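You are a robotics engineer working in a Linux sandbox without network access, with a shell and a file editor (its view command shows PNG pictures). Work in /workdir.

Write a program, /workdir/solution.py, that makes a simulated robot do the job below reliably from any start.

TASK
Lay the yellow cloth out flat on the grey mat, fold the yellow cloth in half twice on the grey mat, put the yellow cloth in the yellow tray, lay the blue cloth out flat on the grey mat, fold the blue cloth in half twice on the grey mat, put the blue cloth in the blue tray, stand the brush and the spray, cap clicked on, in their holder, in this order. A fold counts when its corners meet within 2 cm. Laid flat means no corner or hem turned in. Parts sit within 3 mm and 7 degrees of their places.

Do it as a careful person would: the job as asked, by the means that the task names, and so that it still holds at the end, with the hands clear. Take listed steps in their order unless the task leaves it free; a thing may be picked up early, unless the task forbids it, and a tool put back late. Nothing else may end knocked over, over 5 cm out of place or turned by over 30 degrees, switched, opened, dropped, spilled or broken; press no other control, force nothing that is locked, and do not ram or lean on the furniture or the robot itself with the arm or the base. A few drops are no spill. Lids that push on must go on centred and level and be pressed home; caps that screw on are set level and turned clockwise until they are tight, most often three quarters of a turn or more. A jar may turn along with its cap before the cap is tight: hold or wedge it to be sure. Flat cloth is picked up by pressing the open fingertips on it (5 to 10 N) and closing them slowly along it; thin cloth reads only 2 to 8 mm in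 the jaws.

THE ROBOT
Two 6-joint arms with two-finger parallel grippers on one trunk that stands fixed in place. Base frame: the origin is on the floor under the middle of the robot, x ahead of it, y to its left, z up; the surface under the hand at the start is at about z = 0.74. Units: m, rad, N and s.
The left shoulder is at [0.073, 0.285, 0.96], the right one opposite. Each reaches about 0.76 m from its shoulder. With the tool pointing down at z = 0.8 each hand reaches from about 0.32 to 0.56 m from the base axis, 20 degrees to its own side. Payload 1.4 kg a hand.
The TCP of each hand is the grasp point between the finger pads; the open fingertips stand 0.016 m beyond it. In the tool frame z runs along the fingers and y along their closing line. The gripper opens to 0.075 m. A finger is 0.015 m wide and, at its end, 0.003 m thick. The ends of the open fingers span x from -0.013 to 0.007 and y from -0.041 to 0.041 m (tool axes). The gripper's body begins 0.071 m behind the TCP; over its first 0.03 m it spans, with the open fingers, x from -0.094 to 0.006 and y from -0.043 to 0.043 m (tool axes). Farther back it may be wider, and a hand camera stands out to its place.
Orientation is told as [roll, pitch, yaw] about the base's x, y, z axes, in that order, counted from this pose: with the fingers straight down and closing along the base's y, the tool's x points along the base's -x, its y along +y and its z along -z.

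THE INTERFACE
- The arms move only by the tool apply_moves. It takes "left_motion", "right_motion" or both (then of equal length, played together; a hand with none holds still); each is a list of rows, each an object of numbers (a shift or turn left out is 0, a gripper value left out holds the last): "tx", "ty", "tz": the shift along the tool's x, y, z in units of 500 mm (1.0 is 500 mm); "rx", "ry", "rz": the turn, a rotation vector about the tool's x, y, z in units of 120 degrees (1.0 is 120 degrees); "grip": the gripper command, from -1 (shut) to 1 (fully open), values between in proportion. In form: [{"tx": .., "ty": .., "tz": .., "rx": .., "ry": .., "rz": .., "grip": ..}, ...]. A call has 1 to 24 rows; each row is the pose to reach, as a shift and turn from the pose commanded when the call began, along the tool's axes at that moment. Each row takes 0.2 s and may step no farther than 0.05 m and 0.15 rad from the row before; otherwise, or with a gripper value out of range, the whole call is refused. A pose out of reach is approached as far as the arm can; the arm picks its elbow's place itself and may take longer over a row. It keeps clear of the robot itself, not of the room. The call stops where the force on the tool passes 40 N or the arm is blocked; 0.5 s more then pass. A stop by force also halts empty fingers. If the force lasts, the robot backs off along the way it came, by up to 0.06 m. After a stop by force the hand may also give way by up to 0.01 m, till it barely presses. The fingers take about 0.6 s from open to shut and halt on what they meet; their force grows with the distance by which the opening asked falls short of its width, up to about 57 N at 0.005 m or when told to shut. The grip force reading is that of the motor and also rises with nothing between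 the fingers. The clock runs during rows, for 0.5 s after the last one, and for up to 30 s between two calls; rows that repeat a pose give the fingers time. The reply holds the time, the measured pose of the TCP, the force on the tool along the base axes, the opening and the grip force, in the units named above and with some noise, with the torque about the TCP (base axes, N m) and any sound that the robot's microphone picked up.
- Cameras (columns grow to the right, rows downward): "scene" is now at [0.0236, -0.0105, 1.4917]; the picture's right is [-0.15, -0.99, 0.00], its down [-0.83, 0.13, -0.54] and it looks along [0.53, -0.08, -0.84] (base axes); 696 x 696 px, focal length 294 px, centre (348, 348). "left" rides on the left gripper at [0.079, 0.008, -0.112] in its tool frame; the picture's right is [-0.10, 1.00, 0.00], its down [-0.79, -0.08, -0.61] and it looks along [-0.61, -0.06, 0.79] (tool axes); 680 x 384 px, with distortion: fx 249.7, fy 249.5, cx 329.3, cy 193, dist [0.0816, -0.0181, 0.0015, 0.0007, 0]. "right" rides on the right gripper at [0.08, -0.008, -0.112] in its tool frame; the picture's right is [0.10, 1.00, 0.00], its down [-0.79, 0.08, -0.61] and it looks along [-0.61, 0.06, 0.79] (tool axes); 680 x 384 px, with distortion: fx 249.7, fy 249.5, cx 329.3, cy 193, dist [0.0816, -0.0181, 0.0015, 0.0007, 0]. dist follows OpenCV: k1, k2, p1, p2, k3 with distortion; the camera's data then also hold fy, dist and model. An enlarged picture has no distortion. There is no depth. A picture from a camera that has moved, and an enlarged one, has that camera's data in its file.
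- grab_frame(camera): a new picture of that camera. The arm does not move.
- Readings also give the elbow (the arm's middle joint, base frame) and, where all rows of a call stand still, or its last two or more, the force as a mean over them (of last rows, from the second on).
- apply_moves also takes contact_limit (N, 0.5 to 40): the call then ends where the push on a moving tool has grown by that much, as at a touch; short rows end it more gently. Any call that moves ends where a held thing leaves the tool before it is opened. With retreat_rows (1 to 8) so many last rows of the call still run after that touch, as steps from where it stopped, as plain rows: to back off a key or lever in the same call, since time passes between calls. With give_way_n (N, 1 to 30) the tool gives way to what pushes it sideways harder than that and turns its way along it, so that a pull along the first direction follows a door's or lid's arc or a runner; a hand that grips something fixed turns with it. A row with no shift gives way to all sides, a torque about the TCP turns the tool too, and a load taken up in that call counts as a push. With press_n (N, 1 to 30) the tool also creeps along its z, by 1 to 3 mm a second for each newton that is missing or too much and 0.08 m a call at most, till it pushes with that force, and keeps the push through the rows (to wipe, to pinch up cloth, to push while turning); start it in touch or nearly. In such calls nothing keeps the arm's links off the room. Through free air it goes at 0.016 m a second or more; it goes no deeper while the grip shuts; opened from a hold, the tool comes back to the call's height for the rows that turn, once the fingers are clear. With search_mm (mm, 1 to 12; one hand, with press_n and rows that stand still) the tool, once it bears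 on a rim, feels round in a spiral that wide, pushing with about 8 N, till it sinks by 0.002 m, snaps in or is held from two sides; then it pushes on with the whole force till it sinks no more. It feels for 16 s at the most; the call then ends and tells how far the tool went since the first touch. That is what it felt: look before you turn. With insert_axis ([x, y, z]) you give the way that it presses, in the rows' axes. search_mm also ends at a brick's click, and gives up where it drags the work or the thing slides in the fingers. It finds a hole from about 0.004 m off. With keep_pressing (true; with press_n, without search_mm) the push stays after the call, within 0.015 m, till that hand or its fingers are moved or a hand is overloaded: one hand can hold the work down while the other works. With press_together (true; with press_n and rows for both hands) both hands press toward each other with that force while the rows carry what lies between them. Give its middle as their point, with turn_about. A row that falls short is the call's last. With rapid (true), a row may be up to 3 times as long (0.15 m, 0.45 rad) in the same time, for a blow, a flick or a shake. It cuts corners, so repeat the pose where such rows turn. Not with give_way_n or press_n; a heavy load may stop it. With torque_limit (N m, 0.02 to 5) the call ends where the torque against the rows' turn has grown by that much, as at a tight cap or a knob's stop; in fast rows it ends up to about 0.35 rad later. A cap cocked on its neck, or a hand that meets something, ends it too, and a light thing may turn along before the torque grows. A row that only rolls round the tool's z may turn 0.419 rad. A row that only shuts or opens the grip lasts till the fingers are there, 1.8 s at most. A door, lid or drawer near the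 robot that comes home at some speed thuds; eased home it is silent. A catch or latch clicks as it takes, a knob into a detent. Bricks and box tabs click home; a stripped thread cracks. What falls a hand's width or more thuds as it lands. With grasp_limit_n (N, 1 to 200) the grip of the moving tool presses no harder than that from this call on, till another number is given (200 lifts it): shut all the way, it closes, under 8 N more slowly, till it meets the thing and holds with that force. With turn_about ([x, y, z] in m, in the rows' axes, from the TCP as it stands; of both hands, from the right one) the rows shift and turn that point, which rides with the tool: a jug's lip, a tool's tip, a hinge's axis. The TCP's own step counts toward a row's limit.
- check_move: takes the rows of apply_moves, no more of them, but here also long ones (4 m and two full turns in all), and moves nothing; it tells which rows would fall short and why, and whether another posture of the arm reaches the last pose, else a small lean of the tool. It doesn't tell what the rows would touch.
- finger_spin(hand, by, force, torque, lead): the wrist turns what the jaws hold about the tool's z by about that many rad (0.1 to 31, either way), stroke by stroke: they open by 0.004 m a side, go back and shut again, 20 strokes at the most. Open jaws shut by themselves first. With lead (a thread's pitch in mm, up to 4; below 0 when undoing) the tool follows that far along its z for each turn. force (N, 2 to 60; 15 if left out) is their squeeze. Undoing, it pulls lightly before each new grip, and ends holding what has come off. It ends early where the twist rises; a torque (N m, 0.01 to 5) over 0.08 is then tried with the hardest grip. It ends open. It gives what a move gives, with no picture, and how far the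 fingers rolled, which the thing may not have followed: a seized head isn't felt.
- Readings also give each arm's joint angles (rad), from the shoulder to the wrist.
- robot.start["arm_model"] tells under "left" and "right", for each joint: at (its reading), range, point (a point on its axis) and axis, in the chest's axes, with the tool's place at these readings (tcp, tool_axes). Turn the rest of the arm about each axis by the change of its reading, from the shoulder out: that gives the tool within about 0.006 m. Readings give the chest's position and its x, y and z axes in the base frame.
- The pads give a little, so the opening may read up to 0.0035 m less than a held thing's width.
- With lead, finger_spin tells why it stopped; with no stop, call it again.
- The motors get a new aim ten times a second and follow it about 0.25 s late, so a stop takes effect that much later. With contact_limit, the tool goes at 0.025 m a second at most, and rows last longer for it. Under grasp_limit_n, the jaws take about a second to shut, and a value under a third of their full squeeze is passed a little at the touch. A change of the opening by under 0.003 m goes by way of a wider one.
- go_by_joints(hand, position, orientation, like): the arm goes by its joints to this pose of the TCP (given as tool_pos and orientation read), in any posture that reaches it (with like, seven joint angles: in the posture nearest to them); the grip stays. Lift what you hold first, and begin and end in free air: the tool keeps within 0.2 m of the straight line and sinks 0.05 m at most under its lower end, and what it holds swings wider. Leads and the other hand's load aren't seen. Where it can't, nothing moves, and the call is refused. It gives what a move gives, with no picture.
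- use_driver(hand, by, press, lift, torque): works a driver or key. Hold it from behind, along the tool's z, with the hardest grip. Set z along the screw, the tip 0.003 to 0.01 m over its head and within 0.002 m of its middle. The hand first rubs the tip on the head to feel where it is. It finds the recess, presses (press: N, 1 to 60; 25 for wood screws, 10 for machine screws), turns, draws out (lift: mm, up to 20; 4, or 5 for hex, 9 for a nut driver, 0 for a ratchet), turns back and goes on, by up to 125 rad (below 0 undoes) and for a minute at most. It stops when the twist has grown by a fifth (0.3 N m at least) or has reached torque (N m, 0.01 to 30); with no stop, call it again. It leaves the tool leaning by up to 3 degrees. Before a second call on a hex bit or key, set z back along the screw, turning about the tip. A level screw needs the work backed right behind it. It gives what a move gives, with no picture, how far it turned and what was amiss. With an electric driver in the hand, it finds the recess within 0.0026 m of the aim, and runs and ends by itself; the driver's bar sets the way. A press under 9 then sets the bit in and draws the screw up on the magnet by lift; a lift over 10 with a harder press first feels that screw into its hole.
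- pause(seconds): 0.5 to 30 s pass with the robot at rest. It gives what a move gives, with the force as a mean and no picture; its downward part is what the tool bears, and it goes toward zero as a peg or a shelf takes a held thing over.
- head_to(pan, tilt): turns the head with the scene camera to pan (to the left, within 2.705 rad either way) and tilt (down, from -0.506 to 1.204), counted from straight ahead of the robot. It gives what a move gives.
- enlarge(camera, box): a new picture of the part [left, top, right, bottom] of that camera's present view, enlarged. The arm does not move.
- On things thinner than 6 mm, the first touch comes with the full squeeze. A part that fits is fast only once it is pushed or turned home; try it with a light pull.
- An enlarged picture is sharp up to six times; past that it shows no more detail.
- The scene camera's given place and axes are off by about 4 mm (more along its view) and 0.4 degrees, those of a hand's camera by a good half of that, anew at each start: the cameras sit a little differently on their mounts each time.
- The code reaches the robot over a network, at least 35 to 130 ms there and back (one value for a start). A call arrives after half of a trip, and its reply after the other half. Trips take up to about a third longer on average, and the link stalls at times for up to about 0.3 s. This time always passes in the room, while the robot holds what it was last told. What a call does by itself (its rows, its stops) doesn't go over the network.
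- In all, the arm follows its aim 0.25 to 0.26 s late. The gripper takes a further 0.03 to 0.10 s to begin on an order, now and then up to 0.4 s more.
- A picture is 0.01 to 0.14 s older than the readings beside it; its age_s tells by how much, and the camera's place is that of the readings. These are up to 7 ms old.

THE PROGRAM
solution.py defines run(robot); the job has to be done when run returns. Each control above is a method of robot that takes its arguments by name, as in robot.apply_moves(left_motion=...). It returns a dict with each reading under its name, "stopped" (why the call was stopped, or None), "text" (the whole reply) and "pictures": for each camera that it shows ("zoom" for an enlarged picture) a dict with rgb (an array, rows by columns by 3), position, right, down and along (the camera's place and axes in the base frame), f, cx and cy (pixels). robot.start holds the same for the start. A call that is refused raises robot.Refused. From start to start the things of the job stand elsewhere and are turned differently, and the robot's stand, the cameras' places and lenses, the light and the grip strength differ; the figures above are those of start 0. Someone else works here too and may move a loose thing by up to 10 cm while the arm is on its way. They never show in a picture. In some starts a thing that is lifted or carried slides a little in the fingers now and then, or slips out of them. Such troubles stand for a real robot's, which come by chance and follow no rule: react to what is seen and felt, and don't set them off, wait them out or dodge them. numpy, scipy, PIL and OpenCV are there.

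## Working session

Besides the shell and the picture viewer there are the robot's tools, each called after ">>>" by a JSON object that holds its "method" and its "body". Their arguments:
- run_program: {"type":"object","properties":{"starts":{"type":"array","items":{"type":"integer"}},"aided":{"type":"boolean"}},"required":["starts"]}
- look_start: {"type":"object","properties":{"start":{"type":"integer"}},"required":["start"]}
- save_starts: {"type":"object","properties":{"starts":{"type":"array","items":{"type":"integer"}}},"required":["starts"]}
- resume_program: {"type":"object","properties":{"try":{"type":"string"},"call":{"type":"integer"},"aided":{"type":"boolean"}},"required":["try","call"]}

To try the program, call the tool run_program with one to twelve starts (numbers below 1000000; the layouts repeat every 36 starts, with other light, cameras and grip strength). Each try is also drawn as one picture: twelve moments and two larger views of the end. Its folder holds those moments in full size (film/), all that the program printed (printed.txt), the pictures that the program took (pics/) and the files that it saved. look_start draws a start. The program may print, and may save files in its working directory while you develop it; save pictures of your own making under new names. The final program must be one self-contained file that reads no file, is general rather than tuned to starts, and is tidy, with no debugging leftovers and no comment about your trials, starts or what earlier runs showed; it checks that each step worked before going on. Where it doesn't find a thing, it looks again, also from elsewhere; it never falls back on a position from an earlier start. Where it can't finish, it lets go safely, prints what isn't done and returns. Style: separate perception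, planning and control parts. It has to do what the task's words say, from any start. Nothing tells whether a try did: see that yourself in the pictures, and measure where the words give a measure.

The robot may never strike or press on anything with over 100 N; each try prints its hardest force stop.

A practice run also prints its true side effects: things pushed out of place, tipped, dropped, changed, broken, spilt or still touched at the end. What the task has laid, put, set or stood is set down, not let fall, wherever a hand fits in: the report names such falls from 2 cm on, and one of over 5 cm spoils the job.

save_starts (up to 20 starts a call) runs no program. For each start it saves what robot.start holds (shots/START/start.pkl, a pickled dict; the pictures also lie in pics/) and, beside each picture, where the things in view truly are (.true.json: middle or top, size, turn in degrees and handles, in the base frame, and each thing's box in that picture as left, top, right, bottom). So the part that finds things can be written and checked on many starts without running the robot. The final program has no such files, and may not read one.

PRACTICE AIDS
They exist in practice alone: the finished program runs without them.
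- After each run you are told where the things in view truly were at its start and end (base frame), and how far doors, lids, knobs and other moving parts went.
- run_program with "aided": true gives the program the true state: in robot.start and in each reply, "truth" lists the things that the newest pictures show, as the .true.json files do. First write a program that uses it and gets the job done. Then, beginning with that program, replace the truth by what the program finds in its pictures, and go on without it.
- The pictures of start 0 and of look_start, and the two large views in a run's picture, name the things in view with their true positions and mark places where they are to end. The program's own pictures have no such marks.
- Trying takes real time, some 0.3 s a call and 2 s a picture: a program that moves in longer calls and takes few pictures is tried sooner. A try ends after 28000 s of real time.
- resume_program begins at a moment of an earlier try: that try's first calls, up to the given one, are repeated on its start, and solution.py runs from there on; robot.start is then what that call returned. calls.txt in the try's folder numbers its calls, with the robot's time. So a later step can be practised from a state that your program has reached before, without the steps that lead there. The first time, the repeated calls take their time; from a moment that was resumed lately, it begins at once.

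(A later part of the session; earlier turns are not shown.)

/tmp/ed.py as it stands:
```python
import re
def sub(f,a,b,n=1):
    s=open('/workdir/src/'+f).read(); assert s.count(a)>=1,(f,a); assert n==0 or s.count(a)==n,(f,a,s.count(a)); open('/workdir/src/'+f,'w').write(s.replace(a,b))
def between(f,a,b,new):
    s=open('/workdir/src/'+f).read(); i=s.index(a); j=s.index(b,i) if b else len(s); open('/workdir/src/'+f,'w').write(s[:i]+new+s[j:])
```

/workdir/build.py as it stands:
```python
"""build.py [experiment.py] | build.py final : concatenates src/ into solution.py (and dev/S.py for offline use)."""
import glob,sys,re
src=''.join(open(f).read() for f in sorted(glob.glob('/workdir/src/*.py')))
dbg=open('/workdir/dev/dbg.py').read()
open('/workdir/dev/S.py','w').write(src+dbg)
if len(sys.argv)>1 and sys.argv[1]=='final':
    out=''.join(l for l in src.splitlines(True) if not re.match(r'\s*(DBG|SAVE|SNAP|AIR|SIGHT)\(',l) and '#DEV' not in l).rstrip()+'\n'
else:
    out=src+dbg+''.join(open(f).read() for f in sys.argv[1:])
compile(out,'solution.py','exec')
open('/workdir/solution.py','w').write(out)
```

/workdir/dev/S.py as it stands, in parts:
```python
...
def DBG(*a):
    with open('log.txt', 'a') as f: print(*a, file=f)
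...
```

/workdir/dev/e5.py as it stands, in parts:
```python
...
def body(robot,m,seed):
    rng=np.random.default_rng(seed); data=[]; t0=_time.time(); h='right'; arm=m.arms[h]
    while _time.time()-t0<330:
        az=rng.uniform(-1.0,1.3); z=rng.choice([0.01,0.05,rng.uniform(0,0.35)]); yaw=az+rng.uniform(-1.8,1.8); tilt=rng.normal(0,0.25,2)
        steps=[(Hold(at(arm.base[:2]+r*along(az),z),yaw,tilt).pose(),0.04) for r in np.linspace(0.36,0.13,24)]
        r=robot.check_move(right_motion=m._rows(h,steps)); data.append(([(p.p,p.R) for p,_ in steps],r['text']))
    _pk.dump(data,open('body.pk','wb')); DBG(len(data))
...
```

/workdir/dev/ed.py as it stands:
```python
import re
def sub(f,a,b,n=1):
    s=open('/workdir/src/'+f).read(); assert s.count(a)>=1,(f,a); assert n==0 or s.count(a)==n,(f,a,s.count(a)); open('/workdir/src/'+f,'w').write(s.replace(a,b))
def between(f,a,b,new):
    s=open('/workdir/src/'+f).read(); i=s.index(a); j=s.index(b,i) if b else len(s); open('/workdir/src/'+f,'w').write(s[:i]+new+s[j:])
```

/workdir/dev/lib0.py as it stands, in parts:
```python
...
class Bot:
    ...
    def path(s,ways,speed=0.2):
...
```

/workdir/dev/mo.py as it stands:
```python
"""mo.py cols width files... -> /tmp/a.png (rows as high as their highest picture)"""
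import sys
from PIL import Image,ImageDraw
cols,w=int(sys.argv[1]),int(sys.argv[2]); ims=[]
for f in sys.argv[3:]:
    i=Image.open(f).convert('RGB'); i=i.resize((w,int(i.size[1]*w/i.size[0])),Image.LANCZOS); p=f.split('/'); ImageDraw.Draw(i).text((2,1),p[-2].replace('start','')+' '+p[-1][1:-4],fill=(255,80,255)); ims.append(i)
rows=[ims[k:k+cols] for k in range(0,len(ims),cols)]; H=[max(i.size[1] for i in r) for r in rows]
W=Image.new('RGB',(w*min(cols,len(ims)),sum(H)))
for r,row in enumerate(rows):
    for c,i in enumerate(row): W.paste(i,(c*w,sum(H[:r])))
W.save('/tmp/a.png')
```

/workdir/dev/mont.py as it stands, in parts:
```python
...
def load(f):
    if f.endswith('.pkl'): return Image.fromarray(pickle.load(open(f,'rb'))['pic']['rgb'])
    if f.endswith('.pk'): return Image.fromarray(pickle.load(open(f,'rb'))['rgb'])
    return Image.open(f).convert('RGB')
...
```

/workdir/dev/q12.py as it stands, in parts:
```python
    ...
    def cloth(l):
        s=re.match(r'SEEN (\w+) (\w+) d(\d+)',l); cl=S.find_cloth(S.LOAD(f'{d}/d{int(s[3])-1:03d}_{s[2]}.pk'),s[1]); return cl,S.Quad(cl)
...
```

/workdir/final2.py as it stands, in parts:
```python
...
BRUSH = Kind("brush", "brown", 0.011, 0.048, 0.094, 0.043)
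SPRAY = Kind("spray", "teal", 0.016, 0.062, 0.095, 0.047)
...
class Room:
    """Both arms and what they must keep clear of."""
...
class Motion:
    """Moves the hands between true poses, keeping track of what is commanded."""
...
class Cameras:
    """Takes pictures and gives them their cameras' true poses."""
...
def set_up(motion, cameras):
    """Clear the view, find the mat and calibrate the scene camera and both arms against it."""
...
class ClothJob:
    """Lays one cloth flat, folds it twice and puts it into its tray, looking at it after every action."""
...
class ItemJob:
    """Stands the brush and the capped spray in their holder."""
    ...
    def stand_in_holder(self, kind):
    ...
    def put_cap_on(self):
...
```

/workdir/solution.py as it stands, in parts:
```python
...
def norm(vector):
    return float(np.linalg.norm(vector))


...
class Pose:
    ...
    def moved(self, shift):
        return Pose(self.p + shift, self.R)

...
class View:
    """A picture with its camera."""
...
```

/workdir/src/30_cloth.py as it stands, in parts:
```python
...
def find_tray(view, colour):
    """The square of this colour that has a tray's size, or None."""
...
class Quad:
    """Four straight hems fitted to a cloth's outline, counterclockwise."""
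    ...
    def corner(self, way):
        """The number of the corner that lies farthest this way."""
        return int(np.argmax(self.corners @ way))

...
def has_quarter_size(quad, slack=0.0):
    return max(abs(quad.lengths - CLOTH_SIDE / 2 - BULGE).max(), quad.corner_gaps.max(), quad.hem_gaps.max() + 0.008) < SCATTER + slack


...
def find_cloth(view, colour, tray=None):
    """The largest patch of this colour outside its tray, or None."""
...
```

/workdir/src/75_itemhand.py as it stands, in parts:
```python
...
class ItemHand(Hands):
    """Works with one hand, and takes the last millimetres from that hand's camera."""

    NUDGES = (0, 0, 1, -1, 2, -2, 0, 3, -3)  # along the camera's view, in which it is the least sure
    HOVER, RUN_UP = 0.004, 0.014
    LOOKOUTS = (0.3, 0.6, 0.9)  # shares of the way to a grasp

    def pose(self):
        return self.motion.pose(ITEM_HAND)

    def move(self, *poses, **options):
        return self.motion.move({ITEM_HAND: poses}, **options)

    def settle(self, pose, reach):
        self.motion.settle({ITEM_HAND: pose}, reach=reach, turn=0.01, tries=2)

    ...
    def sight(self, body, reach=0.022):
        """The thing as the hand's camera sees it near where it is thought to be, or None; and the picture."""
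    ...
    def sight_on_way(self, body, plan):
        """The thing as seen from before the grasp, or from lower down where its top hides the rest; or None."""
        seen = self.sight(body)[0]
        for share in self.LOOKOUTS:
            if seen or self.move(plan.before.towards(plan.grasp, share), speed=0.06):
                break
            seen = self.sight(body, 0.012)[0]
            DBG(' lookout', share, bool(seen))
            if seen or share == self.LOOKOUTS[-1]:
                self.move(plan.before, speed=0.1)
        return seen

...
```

```bash
cd /workdir; grep -n "^def \|^class " src/30_cloth.py src/45_clothplan.py | cut -c1-150; python3 - <<'EOF'
import inspect, solution as s
for n in ('Cloth','Quad','is_quartered','is_stowed','has_quarter_size','find_cloth'):
    print(inspect.getsource(getattr(s,n)))
print(inspect.getsource(s.ClothJob.even_out)); print(inspect.getsource(s.View)[:1500])
EOF
cat > dev/e46.py <<'EOF'

def run(robot):
    try:
        m = Motion(robot); c = Cameras(m); room = Room(m.arms, set_up(m, c)); items = ItemJob(m, c, room)
        for colour, side in (("yellow", 1), ("blue", -1)): ClothJob(m, c, room, colour, side).find_tray()
        items.stand_in_holder(BRUSH); print('brush ok')
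        items.put_cap_on(); print('cap ok')
        items.stand_in_holder(SPRAY); print('spray ok')
    except Exception:
        import traceback; DBG(traceback.format_exc()); print(traceback.format_exc()[-300:])
EOF
python3 dev/mo.py 9 210 $(ls runs/088_start1005/pics/*zoom.png | tail -54)
```

```text
src/30_cloth.py:14:def colour_mask(view, colour):
src/30_cloth.py:20:def hull_mask(view, points):
src/30_cloth.py:25:def tray_box(tray, margin=0.0):
src/30_cloth.py:29:def find_tray(view, colour):
src/30_cloth.py:46:def tray_is_at(view, colour, tray):
src/30_cloth.py:50:def refine_tray(view, mask, tray):
src/30_cloth.py:68:def resampled(loop, step=0.001):
src/30_cloth.py:75:def signed_area(loop):
src/30_cloth.py:80:class Corner:
src/30_cloth.py:95:class Hem:
src/30_cloth.py:103:class Cloth:
src/30_cloth.py:223:class Quad:
src/30_cloth.py:280:def is_spread(cloth, quad):
src/30_cloth.py:285:def has_full_size(cloth, quad, slack=0.0):
src/30_cloth.py:292:def farthest(places, way):
src/30_cloth.py:296:def corner_scatter(cloth, quad, fold, layers, bulge=BULGE):
src/30_cloth.py:309:def is_halved(cloth, quad, spine):
src/30_cloth.py:316:def has_quarter_size(quad, slack=0.0):
src/30_cloth.py:320:def is_quartered(cloth, quad, spine, crease):
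src/30_cloth.py:326:def lies_in(cloth, tray):
src/30_cloth.py:330:def is_stowed(cloth, quad, spine, crease, tray):
src/30_cloth.py:338:def contact(cloth, tray):
src/30_cloth.py:344:def overhang(mat, places):
src/30_cloth.py:349:def stands_on(mat, tray):
src/30_cloth.py:354:def find_cloth(view, colour, tray=None):
src/30_cloth.py:364:def find_stowed_cloth(empty, view, colour):
src/30_cloth.py:374:def largest_patch(view, mask, hidden, height):
src/30_cloth.py:381:def hangs_from(view, colour, tip):
src/30_cloth.py:388:def has_moved(before, now, colour):
src/45_clothplan.py:24:class Carry:
src/45_clothplan.py:32:class Grasp:
src/45_clothplan.py:42:class Hang(Carry):
src/45_clothplan.py:58:class Slide:
src/45_clothplan.py:64:def pair_way(room, stations, yaws, leans):
src/45_clothplan.py:78:def rising(start, end, count=3):
src/45_clothplan.py:84:def station_of(pinches, height):
src/45_clothplan.py:89:def flat_places(mat):
src/45_clothplan.py:95:def hem_grasp(hem):
src/45_clothplan.py:101:def skim_grasps(cloth, held):
src/45_clothplan.py:113:def hanging_pinches(room, cloth, grasp, way):
src/45_clothplan.py:127:def spreading(room, hand, inner, yaw, onward):
src/45_clothplan.py:135:def plain_way_down(room, hang, gap):
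src/45_clothplan.py:140:def plan_laying(room, hang, gap):
src/45_clothplan.py:152:def plan_hang(room, cloth, grasp, flipped=False):
src/45_clothplan.py:170:def one_handed(room, hand, pinch, route, onward):
src/45_clothplan.py:178:def plan_drag(room, hand, cloth, corner, end):
src/45_clothplan.py:190:def plan_unhook(room, cloth, tray):
src/45_clothplan.py:211:def sweeps(cloth, end, things):
src/45_clothplan.py:217:def plan_opening_drag(room, cloth, things, shunned):
src/45_clothplan.py:240:def touches(room, hand, spot, shift):
src/45_clothplan.py:251:def plan_slide(room, spots, shifts):
src/45_clothplan.py:264:def plan_tray_push(room, tray, home):
src/45_clothplan.py:275:def plan_unsnag(room, hand):
src/45_clothplan.py:292:def spot_within(cloth, start, way):
src/45_clothplan.py:298:def plan_stretch(room, cloth, quad):
src/45_clothplan.py:315:def plan_corner_pull(room, cloth, quad, k):
src/45_clothplan.py:324:def plan_wipe(room, edge, inward, inset):
src/45_clothplan.py:339:def plan_corner_wipe(room, cloth, quad, k):
src/45_clothplan.py:343:def skew_of(quad, mat):
src/45_clothplan.py:347:def plan_shift(room, cloth, quad):
src/45_clothplan.py:361:def fold_pinches(room, left, right):
src/45_clothplan.py:371:def plan_fold(room, pinches, target, onward, ramp):
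src/45_clothplan.py:388:def plan_first_fold(room, cloth, quad, tray, used):
src/45_clothplan.py:406:def edge_pinches(room, hand, edge, inward, held):
src/45_clothplan.py:415:def plan_second_fold(room, corners, tray):
src/45_clothplan.py:436:def plan_pile_wipe(room, cloth, quad, k):
src/45_clothplan.py:440:def plan_stow(room, corner, inward, tray):
class Cloth:
    """A cloth as one picture shows it, laid onto the table's plane."""

    def __init__(self, view, mask, hidden, height):
        self.view, self.mask, self.height = view, mask, height
        contour = max(cv2.findContours(mask, cv2.RETR_EXTERNAL, cv2.CHAIN_APPROX_NONE)[0], key=len)[:, 0]
        contour = ndimage.gaussian_filter1d(contour.astype(float), 1.0, axis=0, mode="wrap")
        outline = resampled(view.on_level(contour, height)[:, :2])
        self.outline = outline if signed_area(outline) > 0 else outline[::-1]
        self.area = signed_area(self.outline)
        self.grid = Grid((outline.min(0) + outline.max(0)) / 2, np.ptp(outline, axis=0) / 2 + 0.02, 0.001)
        self.filled = cv2.fillPoly(np.zeros(self.grid.shape, np.uint8),
                                   [np.round(self.grid.pixel(outline)).astype(np.int32)], 1)
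        self.depth = cv2.distanceTransform(self.filled, cv2.DIST_L2, 5) * self.grid.step
        self.middle = self.grid.place(np.argwhere(self.filled).mean(0)[::-1])
        self.top = view.sample(view.rgb, self.grid.points(height))
        self.creases = self._creases()
        pixels = np.round(view.project([at(place, height) for place in self.outline])).astype(int)
        pixels = np.clip(pixels, 0, np.array(mask.shape[::-1]) - 1)
        self.cut = cv2.dilate(hidden, np.ones((9, 9), np.uint8))[pixels[:, 1], pixels[:, 0]] > 0
        self.corners = self._corners()

    def _creases(self):
        """The steepness of the shading within the outline, in shares of the brightness per millimetre."""
        inside = (self.depth > 0.0025).astype(np.float32)
        light = np.log(self.top.max(-1).astype(np.float32) + 5)
        smooth = cv2.GaussianBlur(light * inside, (0, 0), 1.5) / (cv2.GaussianBlur(inside, (0, 0), 1.5) + 1e-6)
        return np.hypot(*np.gradient(smooth)) * inside

    def stretch(self, index, first, last):
        return self.outline[np.arange(index + first, index + last, np.sign(last - first)) % len(self.outline)]

    def _angles(self, span):
        before, after = (np.roll(self.outline, k, 0) - self.outline for k in (span, -span))
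        return (np.arctan2(*before.T[::-1]) - np.arctan2(*after.T[::-1])) % (2 * np.pi)

    def _corners(self):
        sharp, wide = self._angles(9), self._angles(30)
        turn = sharp + self._angles(18)
        peaks = (turn == ndimage.minimum_filter1d(turn, 21, mode="wrap")) & (np.minimum(sharp, wide + 0.2) < 2.5)
        corners = []
        for index in np.nonzero(peaks & ~ndimage.maximum_filter1d(self.cut, 21, mode="wrap"))[0]:
            arms = [self.stretch(index, 3 * way, 22 * way) for way in (-1, 1)]
            edges = np.array([unit(arm[-7:].mean(0) - arm[:7].mean(0)) for arm in arms])
            angle = (heading(edges[0]) - heading(edges[1])) % (2 * np.pi)
            place = self.outline[index]
            if 0.5 < angle < 2.4:
                normals = np.array([left_of(edge) for edge in edges])
                meeting = np.linalg.solve(normals, [n @ arm.mean(0) for n, arm in zip(normals, arms)])
                place = meeting if norm(meeting - place) < 0.005 else place
            shape = np.array([(sharp[index] - 1.68) / 0.3, (angle - np.pi / 2) / 0.25, (wide[index] - np.pi / 2) / 0.35])
            near = (np.linalg.norm(self.grid.points()[..., :2] - place, axis=-1) < 0.04) & (self.depth > 0.003)
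            creased = np.percentile(self.creases[near], 92) if near.any() else 1.0
            square = float(np.exp(-shape @ shape / 4))
            corners.append(Corner(place, int(index), edges, angle, square, square / (1 + (creased / 0.03) ** 2)))
        return corners

    def hems(self):
        """Stretches between two corners, scored by how long, straight and smooth they are."""
        hems = []
        for a, b in itertools.permutations([corner for corner in self.corners if corner.angle < 2.6], 2):
            count, chord, line = (b.index - a.index) % len(self.outline), norm(b.place - a.place), unit(b.place - a.place)
            if not 0.12 < chord < CLOTH_SIDE + 0.018 or not 100 < count < 330:
                continue
            points = self.stretch(a.index, 0, count)
            insets = (points - a.place) @ left_of(line)
            band = points[count // 8:-count // 8:2, None] + np.outer([0.004, 0.008, 0.014, 0.022], left_of(line))
            rough = np.minimum(self.grid.look_up(self.creases, band), 0.05).mean()
            length = min(CLOTH_SIDE, chord + 0.6 * (count / 1000 - chord) * (insets.min() > -0.015))
            ends = sum(0.6 * c.square + 0.3 * c.quality - 0.5 * max(0.0, c.angle - 1.9) for c in (a, b))
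            score = 8 * (length - CLOTH_SIDE) + 25 * insets.min() - 6 * insets.max() - 50 * rough + ends
            ways = np.array([unit(points[55] - points[8]), unit(points[-55] - points[-8])])
            hems.append(Hem(np.array([a.place, b.place]), ways, length, float(score)))
        return hems

    def places(self, inset):
        """All places that lie so far within the outline."""
        return self.grid.place(np.argwhere(self.depth > inset)[:, ::-1])

    def core(self, inset):
        """The corners of what lies so far within the outline."""
        places = (1000 * self.places(inset)).astype(np.float32)
        return cv2.approxPolyDP(cv2.convexHull(places), 4, True)[:, 0].astype(float) / 1000 if len(places) else []

    def pleat_share(self, start, end):
        """How far along this side of the cloth, as a share, its shading is the roughest."""
        shares, inward = np.linspace(0.08, 0.92, 40), left_of(unit(end - start))
        inward = inward * np.sign(inward @ (self.middle - start))
        places = start + shares[:, None, None] * (end - start) + np.array([0.02, 0.04, 0.06, 0.08])[:, None] * inward
        weights = self.grid.look_up(self.creases, places).mean(1) ** 2 + 1e-9
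        return float(weights @ shares / weights.sum())

    def halfway(self, start, end):
        """The middle of a side, counting the length that a ripple takes up."""
        hidden = max(0.0, CLOTH_SIDE + 0.004 - norm(end - start))
        return (start + end) / 2 + unit(end - start) * hidden / 2 * np.clip((self.pleat_share(start, end) - 0.5) / 0.15, -1, 1)

    def top_layer(self, yaw, height):
        """The places of the uppermost layer: what a small square covers that slides about on it without crossing an edge."""
        grid = Grid(self.middle, np.ptp(self.outline, axis=0) / 2 + 0.02, 0.0005)
        inside = self.view.sample(self.mask, grid.points(height)) > 0
        light = np.log(self.view.sample(self.view.rgb, grid.points(height)).sum(-1, dtype=np.float32) + 20)
        down, right = np.gradient(cv2.GaussianBlur(light, (0, 0), 1.0) - cv2.GaussianBlur(light, (0, 0), 4.0))
        edges = np.sqrt(np.hypot(*(cv2.GaussianBlur(part, (0, 0), 2.0) for part in (right ** 2 - down ** 2, 2 * right * down))))
        _, labels, stats, _ = cv2.connectedComponentsWithStats((edges > 3.3 * np.median(edges[inside])).astype(np.uint8))
        smooth = inside & ((labels == 0) | (stats[labels, cv2.CC_STAT_AREA] < 40))
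        probe, grown = (cv2.fillConvexPoly(np.zeros((61, 61), np.uint8), np.round(30 - turned(SQUARE * half, yaw)[:, ::-1]).astype(np.int32), 1)
                        for half in (15, 20))
        count, labels, stats, _ = cv2.connectedComponentsWithStats(cv2.erode(smooth.astype(np.uint8), probe))
        if count < 2:
            return self.middle[None]
        top = cv2.dilate((labels == 1 + stats[1:, cv2.CC_STAT_AREA].argmax()).astype(np.uint8), grown)
        return grid.place(max(cv2.findContours(top, cv2.RETR_EXTERNAL, cv2.CHAIN_APPROX_NONE)[0], key=len)[:, 0])

    def tip(self, place):
        """The sharp, free corner at this place, or None."""
        tips = [corner for corner in self.corners if norm(corner.place - place) < 0.016 and corner.square > SHARP]
        return max(tips, key=lambda corner: corner.square, default=None)

class Quad:
    """Four straight hems fitted to a cloth's outline, counterclockwise."""

    def __init__(self, cloth):
        outline = cloth.outline
        corners = cv2.boxPoints(cv2.minAreaRect(outline.astype(np.float32))).astype(float)
        corners = corners if signed_area(corners) > 0 else corners[::-1]
        for _ in range(3):
            shares, insets = self._measure(corners, outline)
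            lines = []
            for k, start in enumerate(corners):
                mine = (abs(insets).argmin(0) == k) & (abs(shares[k] - 0.5) < 0.4)
                points = outline[mine] if mine.sum() > 10 else np.array([start, corners[(k + 1) % 4]])
                line = cv2.fitLine((1000 * points).astype(np.float32), cv2.DIST_HUBER, 0, 0.01, 0.01).ravel()
                lines.append([*left_of(line[:2]), left_of(line[:2]) @ line[2:] / 1000])
            pairs = np.stack([np.roll(lines, 1, 0), lines], 1)
            if abs(np.linalg.det(pairs[..., :2])).min() < 0.5:
                break
            corners = np.linalg.solve(pairs[..., :2], pairs[..., 2:])[..., 0]
        shares, insets = self._measure(corners, outline)
        self.corners, self.middle = corners, corners.mean(0)
        self.lengths = np.linalg.norm(np.roll(corners, -1, 0) - corners, axis=1)
        self.midpoints = (np.roll(corners, -1, 0) + corners) / 2
        self.corner_gaps = np.maximum(np.linalg.norm(outline[:, None] - corners, axis=-1).min(0), 0.0)
        self.hem_gaps = np.array([np.max(abs(insets[k]), initial=0.0,
                                         where=(abs(insets).argmin(0) == k) & (abs(shares[k] - 0.5) < 0.4))
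                                  for k in range(4)])

    @staticmethod
    def _measure(corners, points):
        """For each hem and point: how far along the hem it lies, as a share, and how far inside."""
        hems = np.roll(corners, -1, 0) - corners
        offsets = points - corners[:, None]
        lengths = np.linalg.norm(hems, axis=1, keepdims=True) + 1e-9
        return ((offsets * hems[:, None]).sum(-1) / lengths ** 2,
                (offsets * (hems[:, ::-1] * [-1, 1])[:, None]).sum(-1) / lengths)

    def inward(self, k):
        return unit(unit(self.corners[k - 1] - self.corners[k]) + unit(self.corners[(k + 1) % 4] - self.corners[k]))

    def hem(self, k, cloth):
        """This side as a hem, between the cloth's nearest points to its corners."""
        corners = np.roll(self.corners, -k, 0)[:2]
        way = unit(corners[1] - corners[0])
        ends = cloth.outline[np.linalg.norm(cloth.outline[:, None] - corners, axis=-1).argmin(0)]
        flaw = self.corner_gaps[k] + self.corner_gaps[(k + 1) % 4] + self.hem_gaps[k]
        return Hem(ends, np.array([way, -way]), min(CLOTH_SIDE, self.lengths[k]), -12 * flaw + 8 * min(0.0, self.lengths[k] - CLOTH_SIDE))

    def corner(self, way):
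        """The number of the corner that lies farthest this way."""
        return int(np.argmax(self.corners @ way))

    def facing(self, way):
        """The number of the hem that lies farthest this way."""
        return int(np.argmax([left_of(unit(self.corners[k] - self.corners[(k + 1) % 4])) @ way for k in range(4)]))

def is_quartered(cloth, quad, spine, crease):
    """Whether the cloth lies in four layers with its folds these ways, and its own corners meet with room to spare."""
    return has_quarter_size(quad) and all(gap < SCATTER + (-SPARE if k == quad.corner(-spine - crease) else SPARE)
                                          for k, gap in corner_scatter(cloth, quad, crease, 4).items())

def is_stowed(cloth, quad, spine, crease, tray):
    """Whether the cloth lies within the tray, where its shadow makes it look larger, and is still folded."""
    if not (lies_in(cloth, tray) and 0.012 < cloth.area < 0.021):
        return False
    gaps = corner_scatter(cloth, quad, crease, 4, 3 * BULGE)
    return gaps.get(quad.corner(-spine - crease), np.inf) < SCATTER - 0.6 * SPARE

def has_quarter_size(quad, slack=0.0):
    return max(abs(quad.lengths - CLOTH_SIDE / 2 - BULGE).max(), quad.corner_gaps.max(), quad.hem_gaps.max() + 0.008) < SCATTER + slack

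def find_cloth(view, colour, tray=None):
    """The largest patch of this colour outside its tray, or None."""
    hidden = np.zeros(view.rgb.shape[:2], np.uint8)
    hidden[[0, -1]] = hidden[:, [0, -1]] = 1
    if tray is not None:
        hidden |= hull_mask(view, tray_box(tray, 0.004))
    mask = cv2.morphologyEx(colour_mask(view, colour) & (1 - hidden), cv2.MORPH_OPEN, np.ones((2, 2), np.uint8))
    return largest_patch(view, np.maximum(mask, np.roll(mask, -1, (0, 1))) & colour_mask(view, colour) & (1 - hidden), hidden, CLOTH_HEIGHT)

    def even_out(self):
        """Wipe the top layer toward the open corner, where it tends to lag; if that does not do, start over."""
        if not self.remedy(None, 2, plan_pile_wipe, self.wipe_pile, self.quad.corner(-self.spine - self.crease)):
            self.flatten()

class View:
    """A picture with its camera."""

    def __init__(self, picture):
        self.rgb = np.asarray(picture["rgb"])
        self.told = Pose(np.array(picture["position"], float),
                         Rotation.from_matrix(np.stack([picture[k] for k in ("right", "down", "along")], 1)).as_matrix())
        self.pose = self.told
        self.focal = np.array([picture["f"], picture.get("fy", picture["f"])], float)
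        self.centre = np.array([picture["cx"], picture["cy"]], float)
        self.dist = np.array(picture.get("dist", np.zeros(5)), float)

    def project(self, points, pose=None):
        pose = pose or self.pose
        local = (np.asarray(points, float) - pose.p) @ pose.R
        depth = np.maximum(local[..., 2], 1e-3)
        x, y = local[..., 0] / depth, local[..., 1] / depth
        if self.dist.any():
            k1, k2, p1, p2 = self.dist[:4]
            r2 = np.minimum(x * x + y * y, 3.0)
            gain = 1 + k1 * r2 + k2 * r2 * r2
            x, y = (x * gain + 2 * p1 * x * y + p2 * (r2 + 2 * x * x),
                    y * gain + 2 * p2 * x * y + p1 * (r2 + 2 * y * y))
        return np.stack([x, y], -1) * self.focal + self.centre

    def rays(self, pixels):
        flat = (np.asarray(pixels, float).reshape(-1, 1, 2) - self.centre) / self.focal
        flat = cv2.undistortPoints(flat, np.eye(3), self.dist).reshape(-1, 2)
        return (np.c_[flat, np.ones(len(flat))] @ self.pose.R.T).reshape(np.shape(pixels)[:-1] + (3,))

    def on_leve
```

View /tmp/a.png

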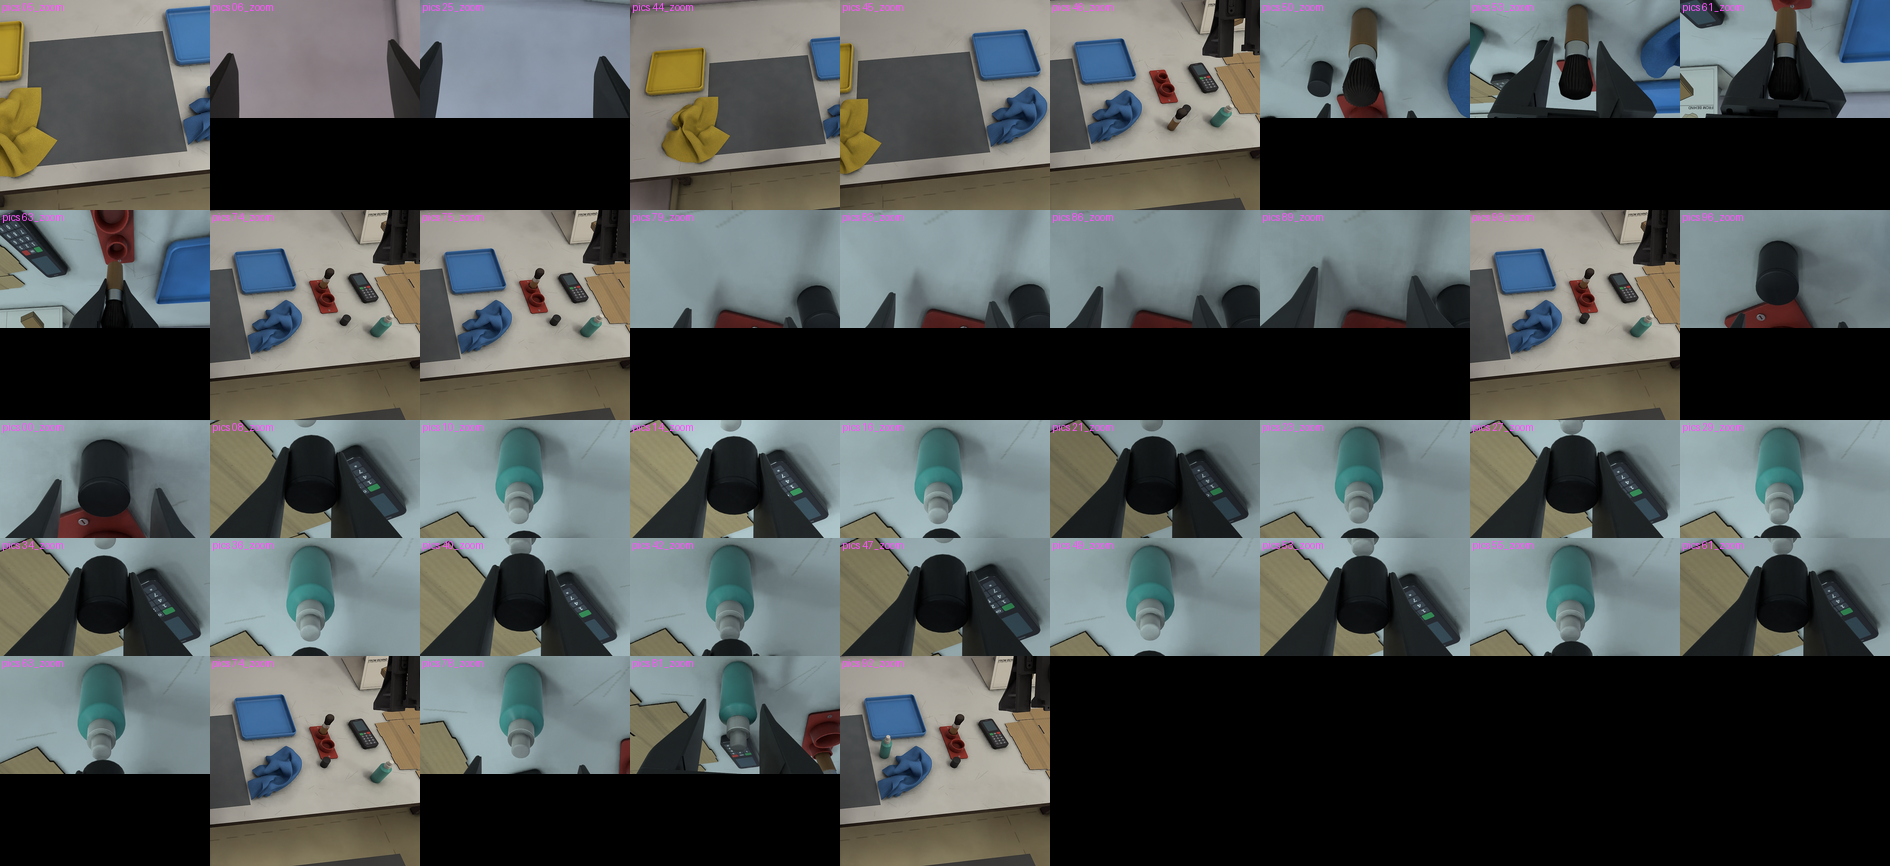

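```bash
cd /workdir; cat > /tmp/p.py <<'EOF'
import sys; sys.path.insert(0,'dev')
from ed import *
f='75_itemhand.py'
sub(f,'''        """The thing as seen from before the grasp, or from lower down where its top hides the rest; or None."""
        seen = self.sight(body)[0]
        for share in self.LOOKOUTS:
''','''        """The thing as seen from before the grasp, or None.

        Missed once, it may have been moved. Missed twice at one place, its top hides the rest, so the hand looks from lower down.
        """
        seen, again = self.sight(body)[0], norm(body.middle - self.missed_at) < 0.005
        if not seen:
            self.missed_at = body.middle
        for share in self.LOOKOUTS if again else ():
''')
sub(f,'''# shares of the way to a grasp
''','''# shares of the way to a grasp
    missed_at = np.full(3, np.inf)  # where the hand's camera last failed to see a thing
''')
sub('30_cloth.py','''def is_quartered(''','''def tip_spread(cloth, place):
    """How far apart the layers' tips are that show in the outline around this corner of a pile."""
    tips = [corner.place for corner in cloth.corners if norm(corner.place - place) < 0.045 and corner.square > 0.1]
    return max((norm(a - b) for a, b in itertools.combinations(tips, 2)), default=0.0)


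def is_quartered(''')
EOF
python3 /tmp/p.py; python3 build.py final; cp solution.py /tmp/sol3.py; sed -n '/^def corner_scatter/,/^def is_halved/p' src/30_cloth.py; grep -n "SCATTER.*=\|NOZZLE_TOP.*=\|SHARP.*=" src/*.py | head
cat > /tmp/q.py <<'EOF'
import sys; sys.path.insert(0,'/tmp')
import glob, json, os, numpy as np, sol3 as s
from PIL import Image
for n in range(1000,1010):
    for f in sorted(glob.glob(f'/workdir/runs/085_start{n}/pics/*_zoom.json'), key=lambda f:int(os.path.basename(f).split('_')[0])):
        d=json.load(open(f))
        if d['position'][2]<1.4 or d['f']<2300: continue
        d['rgb']=np.array(Image.open(f[:-4]+'png').convert('RGB')); v=s.View(d); px=d['rgb'][d['rgb'].shape[0]//2,d['rgb'].shape[1]//2]
        c=s.find_cloth(v,'yellow' if px[0]>px[2] else 'blue')
        if not c or not 0.011<c.area<0.02: continue
        q=s.Quad(c)
        if not s.has_quarter_size(q): continue
        out=[]
        for p in q.corners:
            t=[k for k in c.corners if s.norm(k.place-p)<0.045]
            if len(t)>1: out.append((np.sign(p-q.middle).astype(int).tolist(),round(1e3*s.norm(t[0].place-t[-1].place)),[(round(k.square,2),round(float(k.angle),1)) for k in t]))
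        print(n,os.path.basename(f)[:4],[round(1e3*s.tip_spread(c,p)) for p in q.corners],out,flush=True)
EOF
timeout 60 python3 /tmp/q.py; python3 build.py dev/e46.py
```

```text
def corner_scatter(cloth, quad, fold, layers, bulge=BULGE):
    """How far apart the corners lie, covered ones too, in the two piles opposite the fold that lies this way; by number."""
    first, gaps = quad.facing(-fold), {}
    top = cloth.top_layer(heading(quad.inward(first)) + np.pi / 4, cloth.height + (layers - 1) * CLOTH_HEIGHT)
    for k, root in np.array([[first, first - 1], [first + 1, first + 2]]) % 4:
        outermost = [farthest(cloth.outline, -turned(quad.inward(k), turn)) for turn in (-0.35, 0.35)]
        corners = np.array([farthest(top, -quad.inward(k))] + outermost)
        lengths = np.linalg.norm(corners - quad.corners[root], axis=1)
        covered = lengths[0] + lengths.max() - CLOTH_SIDE - bulge
        gaps[k] = max(covered, np.linalg.norm(corners - corners[:, None], axis=-1).max())
    return gaps


def is_halved(cloth, quad, spine):
src/30_cloth.py:10:SCATTER, SPARE = 0.02, 0.0025  # the most by which the corners of a fold may lie apart, and how well that is seen
src/30_cloth.py:11:SHARP = 0.25  # the least squareness of a free corner
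src/30_cloth.py:328:    return has_quarter_size(quad) and all(gap < SCATTER + (-SPARE if k == quad.corner(-spine - crease) else SPARE)
src/35_items.py:20:SHOULDER, CAP_SEAT, COLLAR_FOOT, COLLAR_TOP, NOZZLE_TOP = 0.0585, 0.066, 0.0678, 0.078, 0.092  # heights on the spray
```

>>> {"method": "resume_program", "body": {"try": "085_start1005", "call": 1}}

```text
start 1005: the program ran to its end; ended at 323 s after 333 calls; force stops 0; side effects: none; picture: runs/090_start1005/film.png
truly, at the start (base frame, m): yellow cloth middle [0.454, 0.218, 0.754]; grey mat top [0.533, 0.01, 0.74], turned -90.0 degrees; yellow tray top [0.673, 0.282, 0.744], turned -90.0 degrees; blue cloth middle [0.446, -0.249, 0.755]; blue tray top [0.673, -0.262, 0.744], turned -90.0 degrees; screen spray middle [0.406, -0.541, 0.786], turned 23.0 degrees; dust brush middle [0.404, -0.405, 0.787], turned -143.0 degrees; spray cap middle [0.45, -0.46, 0.754], turned 66.0 degrees; parcel box right front ear middle [0.397, -0.701, 0.741], turned to -0.0 degrees (shut 90.0, open 0.0); parcel box inner wall middle [0.518, -0.648, 0.741], turned to -0.0 degrees (shut 90.0, open 0.0); parcel box right side middle [0.397, -0.793, 0.741], turned to 0.0 degrees (shut 90.0, open 0.0); parcel box wall top middle [0.518, -0.675, 0.741], turned to -0.0 degrees (shut 90.0, open 0.0); mended phone middle [0.568, -0.565, 0.748], turned -174.0 degrees; parcel box front wall middle [0.518, -0.703, 0.741], turned to -0.0 degrees (shut 90.0, open 0.0)
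truly, at the end (base frame, m): yellow cloth middle [0.454, 0.218, 0.754]; grey mat top [0.533, 0.01, 0.74], turned -90.0 degrees; yellow tray top [0.673, 0.282, 0.744], turned -90.0 degrees; blue cloth middle [0.447, -0.249, 0.751]; blue tray top [0.673, -0.262, 0.744], turned -90.0 degrees; screen spray middle [0.437, -0.198, 0.788], turned 39.0 degrees; dust brush middle [0.577, -0.43, 0.791], turned -140.0 degrees; spray cap middle [0.475, -0.397, 0.752], turned 75.0 degrees
truly, parts that move: parcel box right front ear turns from 90 (shut) to 0 (open) degrees: -0 at the start, -0 to -0 on the way, -0 at the end; parcel box inner wall turns from 90 (shut) to 0 (open) degrees: -0 at the start, -0 to -0 on the way, -0 at the end; parcel box right side turns from 90 (shut) to 0 (open) degrees: 0 at the start, 0 to 0 on the way, 0 at the end; parcel box wall top turns from 90 (shut) to 0 (open) degrees: -0 at the start, -0 to -0 on the way, -0 at the end; parcel box front wall turns from 90 (shut) to 0 (open) degrees: -0 at the start, -0 to -0 on the way, -0 at the end; parcel box left front ear turns from 90 (shut) to 0 (open) degrees: -0 at the start, -0 to -0 on the way, -0 at the end; parcel box left side turns from 90 (shut) to 0 (open) degrees: 0 at the start, 0 to 0 on the way, 0 at the end
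brush ok
Traceback (most recent call last):
  File "solution.py", line 3251, in run
    items.put_cap_on(); print('cap ok')
    ~~~~~~~~~~~~~~~~^^
  File "solution.py", line 3098, in put_cap_on
    raise Failed("the cap is not clicked on the spray")
<run_path>.Failed: the cap is not clicked on the spray
```

```bash
cd /workdir; cp final1.py solution.py; grep -v "held \|holder (\|sight spray\|collar" runs/090_start1005/log.txt | cut -c1-170 | tail -75
```

```text
 carried r [ 0.411 -0.545] z=116.0 tilt=0.2 w=22.6 g=56 F=[ 4. -2.  0.] t=92.4 #79
  hover [ -6.4   0.4 -25.5] r [ 0.413 -0.549] z=102.3 tilt=0.2 w=22.6 g=56 F=[ 3. -2.  2.] t=94.6 #84
  hover [ -6.3   0.2 -25.3] r [ 0.413 -0.55 ] z=102.1 tilt=0.1 w=22.6 g=56 F=[-0.  0.  2.] t=98.2 #90
  hover [ -6.7   0.2 -24.8] r [ 0.413 -0.549] z=101.4 tilt=0.2 w=22.6 g=56 F=[0. 0. 2.] t=101.8 #96
  hover [ -5.4   0.8 -24.4] r [ 0.413 -0.551] z=101.1 tilt=0.3 w=22.6 g=55 F=[ 0. -1.  3.] t=105.4 #102
  hover [ -4.8   1.1 -24.4] r [ 0.41  -0.549] z=101.3 tilt=0.3 w=22.6 g=56 F=[ 4. -2.  2.] t=109.3 #108
  hover [ -5.9   1.6 -25.1] r [ 0.415 -0.552] z=101.9 tilt=0.2 w=22.6 g=56 F=[ 1. -0.  2.] t=113.0 #114
  hover [ -7.1   1.5 -25.9] r [ 0.414 -0.55 ] z=102.6 tilt=0.3 w=22.6 g=56 F=[ 0. -1.  1.] t=116.6 #120
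  hover [ -6.    1.1 -24. ] r [ 0.409 -0.548] z=100.8 tilt=0.3 w=22.6 g=56 F=[ 2. -1.  3.] t=120.2 #126
  hover [ -6.1   1.3 -25.9] r [ 0.416 -0.552] z=102.9 tilt=0.2 w=22.6 g=56 F=[ 1. -1.  2.] t=123.8 #132
  released [ 1.2 -0.   0.6] r [ 0.475 -0.409] z=16.6 tilt=0.5 w=44.7 g=0 F=[-2.  1. -2.] t=131.7 #137
look {'brush': [0.5755, -0.432, 0.003], 'spray': [0.4036, -0.5438, 0.0], 'cap': [0.483, -0.4121, 0.0114]} [#140 t=135.6 real=110]
 aside spray [ 0.5202 -0.2016  0.74  ] False
 took spray [ 6.8 -0.8 45.3] [-0.195  0.003 -0.981] r [ 0.407 -0.546] z=30.2 tilt=-0.1 w=30.4 g=56 F=[ 1. -2. -0.] t=147.1 #150
 carried r [ 0.528 -0.204] z=67.1 tilt=-0.1 w=30.4 g=56 F=[-8. -0.  1.] t=151.7 #151
  released [-0.1  0.2 -0. ] r [ 0.53  -0.203] z=38.2 tilt=-0.1 w=53.6 g=0 F=[-0.  0. -1.] t=155.7 #154
look {'brush': [0.5755, -0.432, 0.003], 'spray': [0.527, -0.2026, 0.0], 'cap': [0.4694, -0.4031, 0.0]} [#157 t=160.2 real=122]
  sight cap expected [0.4694, -0.4031, 0.0] seen ([0.8, -3.8, 0.0], [0.4702, -0.4069, 0.0], 1.0)
  sight cap expected [0.4702, -0.4069, 0.0] seen ([0.1, 0.3, 0.0], [0.4702, -0.4066, 0.0], 0.94)
 took cap [ 0.9 -0.1 19.9] [-0.185 -0.    -0.983] r [ 0.468 -0.406] z=2.4 tilt=0.1 w=23.0 g=56 F=[-4.  2.  0.] t=170.2 #167
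 carried r [ 0.533 -0.205] z=110.9 tilt=-0.3 w=23.0 g=56 F=[-6. -2. -3.] t=173.6 #168
  hover [ -3.5   2.1 -22.2] r [ 0.527 -0.204] z=93.2 tilt=-0.3 w=23.0 g=56 F=[-12.  -2.  -1.] t=176.0 #173
  hover [ -1.7  -0.3 -18.6] r [ 0.526 -0.202] z=89.6 tilt=-0.3 w=23.0 g=56 F=[4. 1. 1.] t=177.8 #174
  hover [  0.8   0.1 -18.4] r [ 0.523 -0.202] z=89.3 tilt=-0.2 w=23.0 g=56 F=[6. 1. 2.] t=179.7 #175
  hover [ -1.3  -0.4 -25.2] r [ 0.525 -0.202] z=96.1 tilt=-0.2 w=23.0 g=56 F=[-2.  0.  1.] t=181.5 #176
  hover [ -5.9  -0.3 -25.8] r [ 0.53  -0.203] z=95.7 tilt=-0.0 w=23.0 g=56 F=[-4.  0.  1.] t=185.0 #182
  hover [ -4.2   0.8 -22.1] r [ 0.527 -0.204] z=93.1 tilt=-0.1 w=23.0 g=56 F=[-6. -1.  0.] t=188.6 #188
  hover [ -0.8  -0.  -19.5] r [ 0.523 -0.203] z=90.6 tilt=-0.3 w=23.0 g=55 F=[4. 2. 1.] t=190.4 #189
  hover [ -2.    0.4 -21.5] r [ 0.524 -0.204] z=92.5 tilt=-0.1 w=23.0 g=56 F=[1. 0. 1.] t=192.2 #190
  hover [ -1.3   0.1 -21.7] r [ 0.524 -0.204] z=92.7 tilt=-0.1 w=23.0 g=56 F=[7. 2. 4.] t=194.1 #191
  down [-3.9 -1.  -9.2] r [ 0.526 -0.202] z=80.1 tilt=0.4 w=23.0 g=56 F=[-0. -0.  6.] t=195.5 #192 [0.529, -0.2027, 0.0772]
  hover [ -6.5  -0.2 -25.9] r [ 0.531 -0.203] z=95.8 tilt=0.1 w=23.0 g=56 F=[-0.  1.  1.] t=199.2 #198
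  hover [ -4.3   1.4 -20. ] r [ 0.524 -0.204] z=91.2 tilt=-0.3 w=23.0 g=56 F=[-3. -1. -0.] t=202.8 #204
  hover [ -1.3   0.  -24.1] r [ 0.521 -0.203] z=95.2 tilt=-0.0 w=23.0 g=56 F=[2. 0. 2.] t=204.6 #205
  hover [ -5.3   0.7 -24.9] r [ 0.532 -0.203] z=95.0 tilt=-0.1 w=23.0 g=56 F=[-4.  0.  1.] t=208.4 #211
  hover [ -2.7  -0.2 -19.8] r [ 0.526 -0.203] z=90.6 tilt=-0.3 w=23.0 g=56 F=[-9. -2. -2.] t=212.2 #217
  hover [ -1.9   0.6 -18.5] r [ 0.525 -0.204] z=89.3 tilt=-0.3 w=23.0 g=56 F=[4. 1. 1.] t=214.1 #218
  hover [ -0.2   0.9 -20.9] r [ 0.523 -0.204] z=91.7 tilt=-0.2 w=23.0 g=56 F=[4. 1. 1.] t=215.9 #219
  hover [ -0.2  -0.4 -20.7] r [ 0.523 -0.203] z=91.4 tilt=-0.1 w=23.0 g=56 F=[4. 1. 0.] t=217.7 #220
  down [-2.9 -0.8 -9.9] r [ 0.526 -0.203] z=80.5 tilt=0.1 w=23.0 g=56 F=[-2. -0.  4.] t=219.1 #221 [0.5283, -0.2031, 0.0776]
  hover [ -5.3   0.6 -20.7] r [ 0.524 -0.204] z=91.2 tilt=-0.3 w=23.0 g=56 F=[4. 2. 2.] t=222.9 #227
  hover [ -1.1   0.8 -22.3] r [ 0.519 -0.204] z=92.8 tilt=-0.3 w=23.0 g=56 F=[4. 1. 3.] t=224.7 #228
  hover [ -0.6   0.4 -22.6] r [ 0.519 -0.204] z=93.1 tilt=-0.2 w=23.0 g=56 F=[7. 2. 3.] t=226.5 #229
  down [-26.9  -5.  -18.6] r [ 0.545 -0.198] z=88.2 tilt=1.6 w=23.0 g=56 F=[2. 0. 5.] t=228.2 #230 [0.5478, -0.1987, 0.0861]
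  hover [ -5.3  -0.5 -25.3] r [ 0.532 -0.203] z=95.5 tilt=-0.2 w=23.0 g=56 F=[0. 0. 0.] t=232.8 #236
  released [0.5 0.2 0.3] r [ 0.476 -0.408] z=12.5 tilt=-0.0 w=44.7 g=0 F=[-1.  1. -2.] t=240.7 #241
look {'brush': [0.5755, -0.432, 0.003], 'spray': [0.5257, -0.203, 0.0], 'cap': [0.4575, -0.3975, 0.0]} [#244 t=244.6 real=183]
  sight cap expected [0.4575, -0.3975, 0.0] seen ([1.0, -4.4, 0.0], [0.4585, -0.4019, 0.0], 0.83)
  sight cap expected [0.4585, -0.4019, 0.0] seen ([-0.5, 2.1, 0.0], [0.458, -0.3998, 0.0], 0.73)
 took cap [-0.1  0.6 20.5] [-0.182  0.002 -0.983] r [ 0.457 -0.401] z=3.5 tilt=-0.1 w=22.5 g=56 F=[-2.  1.  2.] t=254.1 #254
 carried r [ 0.533 -0.203] z=122.2 tilt=0.1 w=22.5 g=56 F=[-3. -1. -2.] t=257.3 #255
  hover [ -5.    0.7 -25.8] r [ 0.53  -0.203] z=96.2 tilt=-0.1 w=22.5 g=56 F=[0. 0. 2.] t=259.5 #260
  hover [ -5.6   0.8 -25.6] r [ 0.53  -0.203] z=96.2 tilt=-0.2 w=22.5 g=56 F=[5. 1. 2.] t=263.1 #266
  hover [ -5.5   1.7 -23.6] r [ 0.529 -0.204] z=95.0 tilt=-0.0 w=22.4 g=56 F=[-2. -0.  2.] t=266.8 #272
  hover [ -5.9   1.  -26.1] r [ 0.532 -0.203] z=97.5 tilt=-0.2 w=22.4 g=56 F=[2. 0. 1.] t=270.5 #278
  hover [ -5.5   1.7 -23.1] r [ 0.528 -0.204] z=94.3 tilt=-0.4 w=22.4 g=56 F=[4. 0. 3.] t=274.2 #284
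  hover [ -5.5  -0.3 -26. ] r [ 0.533 -0.202] z=97.4 tilt=-0.0 w=22.4 g=56 F=[-0. -0.  2.] t=277.8 #290
  hover [ -2.7   1.3 -23.6] r [ 0.528 -0.204] z=94.4 tilt=-0.5 w=22.4 g=56 F=[3. 2. 3.] t=281.4 #296
  hover [ -4.4   0.  -23.3] r [ 0.525 -0.203] z=94.8 tilt=-0.3 w=22.4 g=56 F=[-2. -2.  2.] t=285.1 #302
  hover [ -6.4   0.4 -26.7] r [ 0.535 -0.203] z=98.0 tilt=-0.1 w=22.4 g=56 F=[6. 1. 3.] t=288.8 #308
  released [0.8 0.5 0.3] r [ 0.47  -0.402] z=13.1 tilt=-0.1 w=44.8 g=0 F=[ 2.  0. -0.] t=296.9 #313
look {'brush': [0.5755, -0.432, 0.003], 'spray': [0.5258, -0.2029, 0.0], 'cap': [0.4858, -0.4028, 0.0114]} [#316 t=300.8 real=233]
 aside spray [ 0.4202 -0.2016  0.74  ] False
 took spray [13.2  0.3 47.6] [-0.208 -0.003 -0.978] r [ 0.531 -0.201] z=32.3 tilt=-0.2 w=30.6 g=56 F=[ 2. -0.  2.] t=312.9 #326
 carried r [ 0.427 -0.203] z=61.5 tilt=-0.3 w=30.6 g=56 F=[3. 2. 1.] t=315.0 #327
  released [ 1.9 -0.1  1.3] r [ 0.436 -0.202] z=39.7 tilt=-0.4 w=53.8 g=0 F=[-3. -0. -0.] t=318.4 #330
look {'brush': [0.5755, -0.432, 0.003], 'spray': [0.4766, -0.2156, 0.016], 'cap': [0.4858, -0.4028, 0.0114]} [#333 t=322.5 real=251]
Traceback (most recent call last):
  File "solution.py", line 3251, in run
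    items.put_cap_on(); print('cap ok')
    ~~~~~~~~~~~~~~~~^^
  File "solution.py", line 3098, in put_cap_on
    raise Failed("the cap is not clicked on the spray")
<run_path>.Failed: the cap is not clicked on the spray
```

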